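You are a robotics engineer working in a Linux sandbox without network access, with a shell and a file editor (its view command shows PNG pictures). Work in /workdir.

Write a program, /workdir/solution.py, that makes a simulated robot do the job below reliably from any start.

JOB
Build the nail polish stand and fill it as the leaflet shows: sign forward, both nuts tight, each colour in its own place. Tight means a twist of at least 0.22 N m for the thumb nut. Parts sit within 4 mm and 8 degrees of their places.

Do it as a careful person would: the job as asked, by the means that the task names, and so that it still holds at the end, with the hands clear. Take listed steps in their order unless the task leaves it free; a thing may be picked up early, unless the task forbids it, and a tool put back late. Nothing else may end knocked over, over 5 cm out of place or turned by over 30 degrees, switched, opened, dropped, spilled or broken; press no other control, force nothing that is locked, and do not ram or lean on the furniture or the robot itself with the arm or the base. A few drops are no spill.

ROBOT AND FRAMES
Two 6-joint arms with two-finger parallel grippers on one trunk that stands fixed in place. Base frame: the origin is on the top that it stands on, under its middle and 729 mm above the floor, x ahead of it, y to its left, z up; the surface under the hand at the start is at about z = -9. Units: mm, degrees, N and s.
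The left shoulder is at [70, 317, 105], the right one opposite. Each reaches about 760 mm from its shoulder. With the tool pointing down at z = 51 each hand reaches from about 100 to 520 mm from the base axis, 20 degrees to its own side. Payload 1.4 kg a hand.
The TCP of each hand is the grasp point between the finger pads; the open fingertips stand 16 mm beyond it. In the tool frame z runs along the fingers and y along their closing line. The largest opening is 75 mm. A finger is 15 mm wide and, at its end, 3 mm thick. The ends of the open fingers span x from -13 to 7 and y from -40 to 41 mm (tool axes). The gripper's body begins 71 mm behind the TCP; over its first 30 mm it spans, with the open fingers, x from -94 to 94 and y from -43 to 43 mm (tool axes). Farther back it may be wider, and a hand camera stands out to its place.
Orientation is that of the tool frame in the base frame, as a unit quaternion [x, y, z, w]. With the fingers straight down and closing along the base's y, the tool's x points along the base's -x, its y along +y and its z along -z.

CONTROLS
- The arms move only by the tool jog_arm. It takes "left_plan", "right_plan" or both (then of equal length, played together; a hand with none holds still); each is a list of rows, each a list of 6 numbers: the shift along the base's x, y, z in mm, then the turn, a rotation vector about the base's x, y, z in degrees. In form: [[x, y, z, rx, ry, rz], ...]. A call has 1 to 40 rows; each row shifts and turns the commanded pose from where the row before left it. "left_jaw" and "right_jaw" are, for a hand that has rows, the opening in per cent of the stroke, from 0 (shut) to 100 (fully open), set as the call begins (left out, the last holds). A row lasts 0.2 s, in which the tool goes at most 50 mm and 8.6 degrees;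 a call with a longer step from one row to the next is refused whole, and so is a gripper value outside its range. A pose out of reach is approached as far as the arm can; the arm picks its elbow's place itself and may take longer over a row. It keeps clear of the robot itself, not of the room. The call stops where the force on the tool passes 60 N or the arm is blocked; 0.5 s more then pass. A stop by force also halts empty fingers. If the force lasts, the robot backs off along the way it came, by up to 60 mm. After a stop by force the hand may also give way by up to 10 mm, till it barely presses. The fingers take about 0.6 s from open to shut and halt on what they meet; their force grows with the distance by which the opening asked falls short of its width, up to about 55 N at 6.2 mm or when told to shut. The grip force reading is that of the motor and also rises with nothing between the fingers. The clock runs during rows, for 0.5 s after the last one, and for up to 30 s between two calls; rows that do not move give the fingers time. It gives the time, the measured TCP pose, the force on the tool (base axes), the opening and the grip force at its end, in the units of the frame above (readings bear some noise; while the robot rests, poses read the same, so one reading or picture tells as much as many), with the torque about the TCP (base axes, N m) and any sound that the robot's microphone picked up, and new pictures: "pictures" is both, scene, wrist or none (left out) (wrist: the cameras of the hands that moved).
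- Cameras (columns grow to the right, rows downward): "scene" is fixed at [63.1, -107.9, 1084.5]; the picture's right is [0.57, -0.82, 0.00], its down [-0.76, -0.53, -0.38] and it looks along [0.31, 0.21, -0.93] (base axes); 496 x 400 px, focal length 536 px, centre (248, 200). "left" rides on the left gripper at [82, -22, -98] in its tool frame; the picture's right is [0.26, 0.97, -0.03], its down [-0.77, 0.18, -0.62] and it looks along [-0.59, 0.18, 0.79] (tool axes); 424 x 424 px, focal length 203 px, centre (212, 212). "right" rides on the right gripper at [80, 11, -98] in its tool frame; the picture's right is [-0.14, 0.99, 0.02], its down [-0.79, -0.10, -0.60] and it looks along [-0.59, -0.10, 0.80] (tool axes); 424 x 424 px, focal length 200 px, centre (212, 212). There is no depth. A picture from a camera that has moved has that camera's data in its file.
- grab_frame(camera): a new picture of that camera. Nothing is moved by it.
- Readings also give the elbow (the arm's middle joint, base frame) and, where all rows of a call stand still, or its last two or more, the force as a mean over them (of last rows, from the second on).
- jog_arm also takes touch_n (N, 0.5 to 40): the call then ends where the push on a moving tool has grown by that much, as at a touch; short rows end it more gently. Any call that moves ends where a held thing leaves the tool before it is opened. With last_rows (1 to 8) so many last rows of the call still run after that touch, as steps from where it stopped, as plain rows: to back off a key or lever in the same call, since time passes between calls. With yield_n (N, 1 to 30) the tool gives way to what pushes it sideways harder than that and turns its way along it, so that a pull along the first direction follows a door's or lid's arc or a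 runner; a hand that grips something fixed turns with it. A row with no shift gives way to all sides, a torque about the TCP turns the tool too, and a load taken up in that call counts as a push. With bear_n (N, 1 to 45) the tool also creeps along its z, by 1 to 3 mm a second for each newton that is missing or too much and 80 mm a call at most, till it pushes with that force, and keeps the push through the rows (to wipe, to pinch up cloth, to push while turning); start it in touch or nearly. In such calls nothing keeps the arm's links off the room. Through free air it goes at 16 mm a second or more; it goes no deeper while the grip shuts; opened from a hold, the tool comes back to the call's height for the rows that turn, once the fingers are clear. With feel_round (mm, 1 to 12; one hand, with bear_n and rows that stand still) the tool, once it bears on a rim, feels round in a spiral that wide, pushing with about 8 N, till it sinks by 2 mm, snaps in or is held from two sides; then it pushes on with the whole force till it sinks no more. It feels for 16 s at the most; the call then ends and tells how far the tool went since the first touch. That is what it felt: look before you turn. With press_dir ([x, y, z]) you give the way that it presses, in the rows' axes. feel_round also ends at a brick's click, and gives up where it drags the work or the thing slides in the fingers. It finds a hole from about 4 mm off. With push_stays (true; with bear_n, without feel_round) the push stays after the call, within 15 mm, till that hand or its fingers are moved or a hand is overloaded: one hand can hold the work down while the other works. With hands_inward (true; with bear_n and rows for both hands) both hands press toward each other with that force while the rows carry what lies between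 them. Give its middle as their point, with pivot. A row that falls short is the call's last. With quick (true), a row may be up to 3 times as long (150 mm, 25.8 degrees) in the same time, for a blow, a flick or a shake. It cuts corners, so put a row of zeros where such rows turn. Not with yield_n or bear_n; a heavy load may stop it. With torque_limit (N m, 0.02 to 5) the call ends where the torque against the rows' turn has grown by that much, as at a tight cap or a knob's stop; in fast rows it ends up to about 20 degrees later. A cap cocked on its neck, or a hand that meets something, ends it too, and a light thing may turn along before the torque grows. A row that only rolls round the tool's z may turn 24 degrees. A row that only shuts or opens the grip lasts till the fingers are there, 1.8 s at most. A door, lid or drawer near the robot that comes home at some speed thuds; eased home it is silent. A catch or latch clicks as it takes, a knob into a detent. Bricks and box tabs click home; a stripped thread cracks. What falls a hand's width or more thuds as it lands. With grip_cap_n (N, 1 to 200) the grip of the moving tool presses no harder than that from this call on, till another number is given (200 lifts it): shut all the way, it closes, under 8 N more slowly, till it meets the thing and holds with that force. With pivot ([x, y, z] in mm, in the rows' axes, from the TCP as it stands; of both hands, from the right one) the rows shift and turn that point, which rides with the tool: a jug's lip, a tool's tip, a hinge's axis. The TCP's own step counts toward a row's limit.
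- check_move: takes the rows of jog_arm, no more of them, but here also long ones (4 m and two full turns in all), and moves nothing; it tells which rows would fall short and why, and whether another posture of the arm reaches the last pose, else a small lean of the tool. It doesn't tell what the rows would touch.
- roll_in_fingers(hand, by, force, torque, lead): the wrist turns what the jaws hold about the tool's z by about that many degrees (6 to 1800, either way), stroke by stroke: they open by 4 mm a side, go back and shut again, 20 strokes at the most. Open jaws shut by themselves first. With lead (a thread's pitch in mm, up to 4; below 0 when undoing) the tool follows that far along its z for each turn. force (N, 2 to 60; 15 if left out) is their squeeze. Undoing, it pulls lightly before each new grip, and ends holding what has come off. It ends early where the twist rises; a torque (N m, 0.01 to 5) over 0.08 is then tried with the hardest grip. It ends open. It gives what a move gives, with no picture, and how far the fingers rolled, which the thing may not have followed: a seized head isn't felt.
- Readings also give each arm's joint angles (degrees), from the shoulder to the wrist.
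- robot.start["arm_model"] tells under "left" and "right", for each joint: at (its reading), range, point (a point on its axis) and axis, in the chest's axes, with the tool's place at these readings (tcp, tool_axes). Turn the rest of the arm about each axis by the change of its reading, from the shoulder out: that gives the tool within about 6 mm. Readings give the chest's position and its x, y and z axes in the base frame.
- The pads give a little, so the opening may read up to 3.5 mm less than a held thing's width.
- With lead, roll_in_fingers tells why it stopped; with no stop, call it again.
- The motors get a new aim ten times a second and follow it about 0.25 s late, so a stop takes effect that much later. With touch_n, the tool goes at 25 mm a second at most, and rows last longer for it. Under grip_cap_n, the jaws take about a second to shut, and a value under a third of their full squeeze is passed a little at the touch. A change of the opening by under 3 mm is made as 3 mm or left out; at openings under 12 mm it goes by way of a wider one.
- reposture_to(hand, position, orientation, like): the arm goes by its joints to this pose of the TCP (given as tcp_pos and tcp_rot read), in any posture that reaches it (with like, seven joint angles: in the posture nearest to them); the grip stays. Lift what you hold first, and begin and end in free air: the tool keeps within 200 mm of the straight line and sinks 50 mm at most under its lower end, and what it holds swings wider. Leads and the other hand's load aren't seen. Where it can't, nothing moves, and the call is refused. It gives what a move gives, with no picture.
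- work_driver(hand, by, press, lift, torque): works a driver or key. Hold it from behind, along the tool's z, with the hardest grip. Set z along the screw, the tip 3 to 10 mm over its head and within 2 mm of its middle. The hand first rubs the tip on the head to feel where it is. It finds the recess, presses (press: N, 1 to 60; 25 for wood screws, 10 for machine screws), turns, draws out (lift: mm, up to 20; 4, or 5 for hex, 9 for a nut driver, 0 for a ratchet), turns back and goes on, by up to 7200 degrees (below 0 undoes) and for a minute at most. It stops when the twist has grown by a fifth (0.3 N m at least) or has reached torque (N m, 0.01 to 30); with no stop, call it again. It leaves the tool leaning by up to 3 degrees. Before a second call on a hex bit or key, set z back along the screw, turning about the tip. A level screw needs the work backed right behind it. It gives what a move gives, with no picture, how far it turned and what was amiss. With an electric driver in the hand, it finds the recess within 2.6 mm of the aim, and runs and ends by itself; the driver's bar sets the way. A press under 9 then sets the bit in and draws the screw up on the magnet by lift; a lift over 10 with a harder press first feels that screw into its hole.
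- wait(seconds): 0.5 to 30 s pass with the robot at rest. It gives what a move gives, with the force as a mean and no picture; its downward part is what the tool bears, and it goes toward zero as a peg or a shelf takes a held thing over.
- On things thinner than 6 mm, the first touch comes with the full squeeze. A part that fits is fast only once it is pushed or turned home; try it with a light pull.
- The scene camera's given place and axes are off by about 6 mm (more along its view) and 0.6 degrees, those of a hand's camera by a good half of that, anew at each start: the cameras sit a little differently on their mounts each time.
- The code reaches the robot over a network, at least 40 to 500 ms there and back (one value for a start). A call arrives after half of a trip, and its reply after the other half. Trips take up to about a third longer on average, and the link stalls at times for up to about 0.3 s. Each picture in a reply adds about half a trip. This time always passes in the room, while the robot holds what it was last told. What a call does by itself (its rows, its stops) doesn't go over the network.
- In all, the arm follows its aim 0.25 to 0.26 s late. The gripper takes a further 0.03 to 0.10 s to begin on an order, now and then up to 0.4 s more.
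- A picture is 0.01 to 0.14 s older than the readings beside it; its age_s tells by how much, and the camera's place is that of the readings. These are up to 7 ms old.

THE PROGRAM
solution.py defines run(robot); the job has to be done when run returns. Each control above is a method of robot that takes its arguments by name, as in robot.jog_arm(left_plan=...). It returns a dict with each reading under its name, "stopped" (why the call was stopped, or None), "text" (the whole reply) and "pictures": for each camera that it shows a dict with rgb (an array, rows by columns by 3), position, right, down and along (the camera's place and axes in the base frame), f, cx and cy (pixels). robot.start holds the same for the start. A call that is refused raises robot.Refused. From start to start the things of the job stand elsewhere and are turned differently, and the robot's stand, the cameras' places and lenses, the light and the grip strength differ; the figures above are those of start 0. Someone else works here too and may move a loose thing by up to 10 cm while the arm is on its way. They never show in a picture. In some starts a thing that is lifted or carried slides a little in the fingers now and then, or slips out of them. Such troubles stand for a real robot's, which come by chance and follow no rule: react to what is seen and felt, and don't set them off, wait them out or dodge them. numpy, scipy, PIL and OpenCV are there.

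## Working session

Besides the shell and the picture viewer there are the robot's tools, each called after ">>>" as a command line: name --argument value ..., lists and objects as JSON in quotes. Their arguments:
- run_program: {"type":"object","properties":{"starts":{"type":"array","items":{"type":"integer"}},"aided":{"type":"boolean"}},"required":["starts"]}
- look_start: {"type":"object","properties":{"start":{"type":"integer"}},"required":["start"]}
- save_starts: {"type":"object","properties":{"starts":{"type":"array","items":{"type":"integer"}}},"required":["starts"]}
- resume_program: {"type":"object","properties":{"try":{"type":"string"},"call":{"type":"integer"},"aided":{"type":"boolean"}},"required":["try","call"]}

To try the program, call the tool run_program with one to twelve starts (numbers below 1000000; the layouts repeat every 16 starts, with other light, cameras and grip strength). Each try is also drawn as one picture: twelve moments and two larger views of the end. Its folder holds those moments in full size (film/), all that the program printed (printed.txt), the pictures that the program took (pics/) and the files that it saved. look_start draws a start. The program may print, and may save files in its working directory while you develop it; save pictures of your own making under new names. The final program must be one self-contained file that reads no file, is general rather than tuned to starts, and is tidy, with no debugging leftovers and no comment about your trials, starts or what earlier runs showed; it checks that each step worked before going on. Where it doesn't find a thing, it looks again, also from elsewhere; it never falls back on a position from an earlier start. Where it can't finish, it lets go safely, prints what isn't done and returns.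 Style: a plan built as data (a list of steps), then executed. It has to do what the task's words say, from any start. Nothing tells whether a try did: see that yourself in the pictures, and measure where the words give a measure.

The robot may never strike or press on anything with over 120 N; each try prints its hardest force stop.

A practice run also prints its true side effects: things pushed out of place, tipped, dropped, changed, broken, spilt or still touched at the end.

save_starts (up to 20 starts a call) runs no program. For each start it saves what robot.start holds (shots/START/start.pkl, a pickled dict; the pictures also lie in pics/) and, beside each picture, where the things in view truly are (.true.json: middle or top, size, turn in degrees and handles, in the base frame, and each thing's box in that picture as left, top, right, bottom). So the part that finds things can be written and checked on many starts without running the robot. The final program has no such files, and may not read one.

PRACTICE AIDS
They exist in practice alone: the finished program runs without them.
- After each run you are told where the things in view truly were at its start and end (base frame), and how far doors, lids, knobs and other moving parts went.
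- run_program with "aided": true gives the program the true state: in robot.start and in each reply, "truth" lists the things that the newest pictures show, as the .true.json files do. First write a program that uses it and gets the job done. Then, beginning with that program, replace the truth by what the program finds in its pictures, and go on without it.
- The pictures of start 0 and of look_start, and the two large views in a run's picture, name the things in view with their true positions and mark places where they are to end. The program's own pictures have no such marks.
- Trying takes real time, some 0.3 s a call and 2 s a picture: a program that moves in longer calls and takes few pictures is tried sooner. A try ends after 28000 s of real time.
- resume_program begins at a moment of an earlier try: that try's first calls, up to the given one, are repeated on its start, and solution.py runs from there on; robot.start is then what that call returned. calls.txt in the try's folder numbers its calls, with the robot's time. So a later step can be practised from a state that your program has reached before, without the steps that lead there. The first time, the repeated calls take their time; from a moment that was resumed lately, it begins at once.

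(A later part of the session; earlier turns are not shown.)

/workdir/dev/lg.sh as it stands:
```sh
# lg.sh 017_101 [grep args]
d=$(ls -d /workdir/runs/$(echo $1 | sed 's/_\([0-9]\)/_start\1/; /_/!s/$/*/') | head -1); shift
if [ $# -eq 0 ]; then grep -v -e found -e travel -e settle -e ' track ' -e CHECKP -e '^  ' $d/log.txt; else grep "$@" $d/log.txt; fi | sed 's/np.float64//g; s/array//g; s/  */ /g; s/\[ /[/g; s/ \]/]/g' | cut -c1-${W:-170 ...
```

```bash
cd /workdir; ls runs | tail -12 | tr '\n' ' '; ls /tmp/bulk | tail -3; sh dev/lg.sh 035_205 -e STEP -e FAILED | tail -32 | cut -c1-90
```

```text
034_start190 035_start187 035_start188 035_start191 035_start192 035_start193 035_start195 035_start196 035_start199 035_start200 035_start205 035_start206 k_034_185.pkl
k_034_186.pkl
k_034_190.pkl
376 729 STEP tighten the left nut
543 1007 STEP put on the right nut
569 1056 STEP tighten the right nut
745 1340 STEP fill pocket 1 of the back row
761 1372 FAILED the bottle slipped in the fingers
761 1372 STEP fill pocket 1 of the back row
779 1430 FAILED the bottle does not go in
779 1430 STEP fill pocket 1 of the back row
827 1535 STEP fill pocket 2 of the back row
873 1626 STEP fill pocket 3 of the back row
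895 1680 STEP fill pocket 4 of the back row
919 1728 STEP fill pocket 1 of the middle row
946 1808 FAILED the bottle does not go in
946 1808 STEP fill pocket 1 of the middle row
967 1873 FAILED the bottle does not go in
967 1873 STEP fill pocket 1 of the middle row
998 1956 FAILED the bottle does not go in
998 1956 STEP fill pocket 1 of the middle row
1018 2022 FAILED the bottle does not go in
1018 2022 STEP fill pocket 1 of the middle row
1064 2135 FAILED the bottle does not go in
1064 2135 STEP fill pocket 1 of the middle row
1094 2215 FAILED the bottle does not go in
1094 2215 STEP fill pocket 1 of the middle row
1128 2282 FAILED left hand would fall short: row 13, 14, 15 (row 13: the arm would meet th
1128 2282 STEP fill pocket 1 of the middle row
1152 2339 FAILED the bottle does not go in
1152 2339 STEP fill pocket 1 of the middle row
1197 2439 FAILED the bottle does not go in
1197 2439 STEP fill pocket 1 of the middle row
1208 2458 FAILED left hand would fall short: row 9, 10 (row 9: the arm would meet the robo
1208 2458 STEP take the hands clear
```

```bash
cd /workdir; ls; ls runs | tail -30; wc -l src/*
```

```text
dev
pics
runs
shots
solution.py
src
src_030.tgz
src_034.tgz
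src_035.tgz
start0
t1.py
v
033_start164
033_start165
033_start167
033_start168
033_start171
033_start175
033_start176
034_start177
034_start178
034_start179
034_start180
034_start181
034_start182
034_start183
034_start184
034_start185
034_start186
034_start189
034_start190
035_start187
035_start188
035_start191
035_start192
035_start193
035_start195
035_start196
035_start199
035_start200
035_start205
035_start206
   340 src/arms.py
   240 src/calib.py
    71 src/colours.py
   111 src/edges.py
   180 src/estimate.py
   129 src/find.py
   181 src/grasps.py
   154 src/hand.py
   615 src/job.py
   104 src/kin.py
    94 src/parts.py
   320 src/scene.py
   152 src/shape.py
  2691 total
```

```bash
cd /workdir; cat dev/lp.sh dev/lg.sh; sh dev/lg.sh 035_205 | tail -60
```

```text
# lp.sh RUN from to : compact log
r=$1; a=$2; b=$3; shift 3
W=${W:-150} sh /workdir/dev/lg.sh $r -e hops -e peck -e home -e FAIL -e SLIP -e LOST -e released -e gripped -e STAND -e "set down" -e search -e ">>" "$@" | awk -v a=$a -v b=$b '$1>=a&&$1<=b' | sed -E 's/(peck \[[^]]*\] \[[^]]*\]) \[([^ ]* [^ ]*).*\]/\1 \2/; s/(\.[0-9])[0-9]/\1/g; s/^([0-9]+) [0-9]+/\1/'
# lg.sh 017_101 [grep args]
d=$(ls -d /workdir/runs/$(echo $1 | sed 's/_\([0-9]\)/_start\1/; /_/!s/$/*/') | head -1); shift
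if [ $# -eq 0 ]; then grep -v -e found -e travel -e settle -e ' track ' -e CHECKP -e '^  ' $d/log.txt; else grep "$@" $d/log.txt; fi | sed 's/np.float64//g; s/array//g; s/  */ /g; s/\[ /[/g; s/ \]/]/g' | cut -c1-${W:-170}
1132 2295 ALIGN right [0.66 0.63 0.26 0.59 0.57] 932.62
1134 2300 ALIGN right [0.66 0.64 0.46 0.33 0.59] 910.91
1134 2300 peck [-3.28 -1.81 0.95] [-3.08 2.98 0.08] [0. 0. 0. 0. 0. 0.] 4.00
1136 2304 ALIGN right [0.64 0.62 0.29 0.59 0.57] 912.08
1136 2304 peck [1.87 5.95 1.38] [4.91 -3.38 0.9] [1.71 1.6 0. 0.58 -0.56 0.] 5.50
1138 2308 ALIGN right [0.67 0.65 0.4 0.33 0.59] 909.70
1138 2308 peck [-3.18 -0.92 1.11] [-2.77 3.12 0.39] [1.57 -0.79 0. 0.01 -0.17 0.] 7.00
1140 2313 ALIGN right [0.65 0.62 0.29 0.58 0.58] 906.74
1140 2313 peck [-1.64 4.5 1.45] [2.15 0.12 0.79] [2.43 -0.3 0. 0.26 -0.45 0.] 7.00
1142 2317 ALIGN right [0.69 0.67 0.38 0.64 0.62] 897.74
1142 2317 peck [0.84 2.43 1.26] [4.11 -3.9 0.79] [3.24 -1.49 0. 0.07 -0.46 0.] 7.00
1144 2322 ALIGN right [0.68 0.65 0.34 0.57 0.6] 903.86
1144 2322 peck [0.66 -1.64 2.69] [1.28 -0.8 1.07] [3.1 -2.32 0. -0.3 -0.11 0.] 7.00
1146 2326 ALIGN right [0.69 0.67 0.36 0.64 0.61] 913.98
1146 2326 peck [0.4 0.55 2.94] [1.28 -0.2 0.51] [3.14 -2.06 0. -0.42 -0.04 0.] 7.00
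1148 2330 ALIGN right [0.72 0.69 0.4 0.53 0.64] 907.10
1148 2330 peck [0.3 1.59 2.93] [1.25 -0.28 0.34] [3.01 -2.3 0. -0.53 -0.02 0.] 7.00
1150 2335 ALIGN right [0.71 0.69 0.38 0.6 0.63] 909.08
1150 2335 peck [-0.57 -2.78 4.76] [0.33 0.49 0.34] [2.92 -3.03 0. -0.65 0.01 0.] 7.00
1152 2339 ALIGN right [0.69 0.68 0.41 0.64 0.62] 903.19
1152 2339 peck [1.36 0.13 2.74] [0.57 0.55 0.52] [3.11 -2.44 0. -0.68 -0.04 0.] 7.00
1152 2339 FAILED the bottle does not go in
1152 2339 STEP fill pocket 1 of the middle row
1165 2360 released [2.36 0.42 1.11 2.44 0.87 0.12]
1167 2364 hops [('right', (5.6), ([-2.6, 0. , 58.5]), ([0.87, 0. , -0.5]), ([-9. , 67.5, 55.]))]
1174 2376 gripped 13.90 27.90 [0.29 0.65 -0.62 0.01 0.2 0.]
1183 2394 ALIGN left [0.71 0.68 0.66 0.65 0.64] 844.80
1183 2394 ALIGN right [0.65 0.63 0.51 0.24 0.59] 685.53
1185 2398 ALIGN right [0.66 0.64 0.24 0.23 0.59] 657.57
1187 2402 ALIGN right [0.68 0.65 0.55 0.21 0.6] 647.98
1187 2402 peck [0.32 1.88 1.11] [0.7 0.1 0.33] [0. 0. 0. 0. 0. 0.] 4.00
1188 2406 ALIGN right [0.66 0.64 0.33 0.21 0.59] 658.65
1188 2406 peck [0.96 0.42 1.05] [0.2 0.03 0.16] [0.09 -1.19 0. -0.13 -0.02 0.] 5.50
1189 2410 ALIGN right [0.66 0.64 0.29 0.24 0.58] 629.99
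1189 2410 peck [4.22 5.18 1.08] [1.78 -0.46 0.1] [-0.23 -1.44 0. -0.15 -0.02 0.] 7.00
1190 2414 ALIGN right [0.67 0.65 0.32 0.23 0.6] 645.50
1190 2414 peck [2.69 4.25 0.9] [1.95 -0.66 0.06] [-1.07 -3.26 0. -0.31 0.02 0.] 7.00
1192 2419 ALIGN right [0.66 0.64 0.35 0.23 0.59] 675.76
1192 2419 peck [0.28 -0.93 1.19] [0.79 -1.16 0.34] [-1.54 -4.69 0. -0.49 0.08 0.] 7.00
1193 2423 ALIGN right [0.66 0.64 0.3 0.2 0.58] 673.15
1193 2423 peck [-1.06 -1.25 1.22] [0.59 -0.2 0.23] [-1.46 -4.5 0. -0.56 0.18 0.] 7.00
1194 2427 ALIGN right [0.67 0.65 0.33 0.24 0.59] 659.84
1194 2427 peck [0.88 -0.4 1.16] [0.58 0.01 0.33] [-1.35 -4.33 0. -0.61 0.2 0.] 7.00
1195 2431 ALIGN right [0.67 0.65 0.36 0.19 0.61] 652.74
1195 2431 peck [2.51 1.59 1.01] [1.41 -0.14 0.38] [-1.47 -4.39 0. -0.67 0.2 0.] 7.00
1196 2435 ALIGN right [0.66 0.64 0.33 0.22 0.57] 657.26
1196 2435 peck [2.77 1.44 0.99] [1.09 -0.55 -0.11] [-2.09 -5.11 0. -0.79 0.21 0.] 7.00
1197 2439 ALIGN right [0.67 0.66 0.33 0.22 0.6] 667.47
1197 2439 peck [0.18 1.53 1.19] [1.19 -0.08 -0.01] [-2.82 -6.09 0. -0.89 0.26 0.] 7.00
1197 2439 FAILED the bottle does not go in
1197 2439 STEP fill pocket 1 of the middle row
1201 2446 hops [('right', (6.9), ([0.29, 0.89, 58.18]), ([0.87, -0.03, -0.49]), ([-9. , 67.5, 55.]))]
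1204 2450 >> CHECK left hand would fall short: row 9, 10 (row 9: the arm would meet the other arm; short by 17.0 mm and 6.0 degrees; no clear posture reaches the last pos
1204 2450 NOWAY left
1207 2458 >> CHECK left hand would fall short: row 9, 10 (row 9: the arm would meet the robot's body; short by 9.0 mm and 3.0 degrees; no clear posture reaches the last p
1207 2458 NOWAY left
1208 2458 >> CHECK left hand would fall short: row 9, 10 (row 9: the arm would meet the robot's body; short by 9.0 mm and 3.0 degrees; no clear posture reaches the last p
1208 2458 FAILED left hand would fall short: row 9, 10 (row 9: the arm would meet the robot's body; short by 9.0 mm and 3.0 degrees; no clear posture reaches the last pos
1208 2458 STEP take the hands clear
1217 2470 released [4.44 0.43 0.96 2.01 -0.61 1.23]
```

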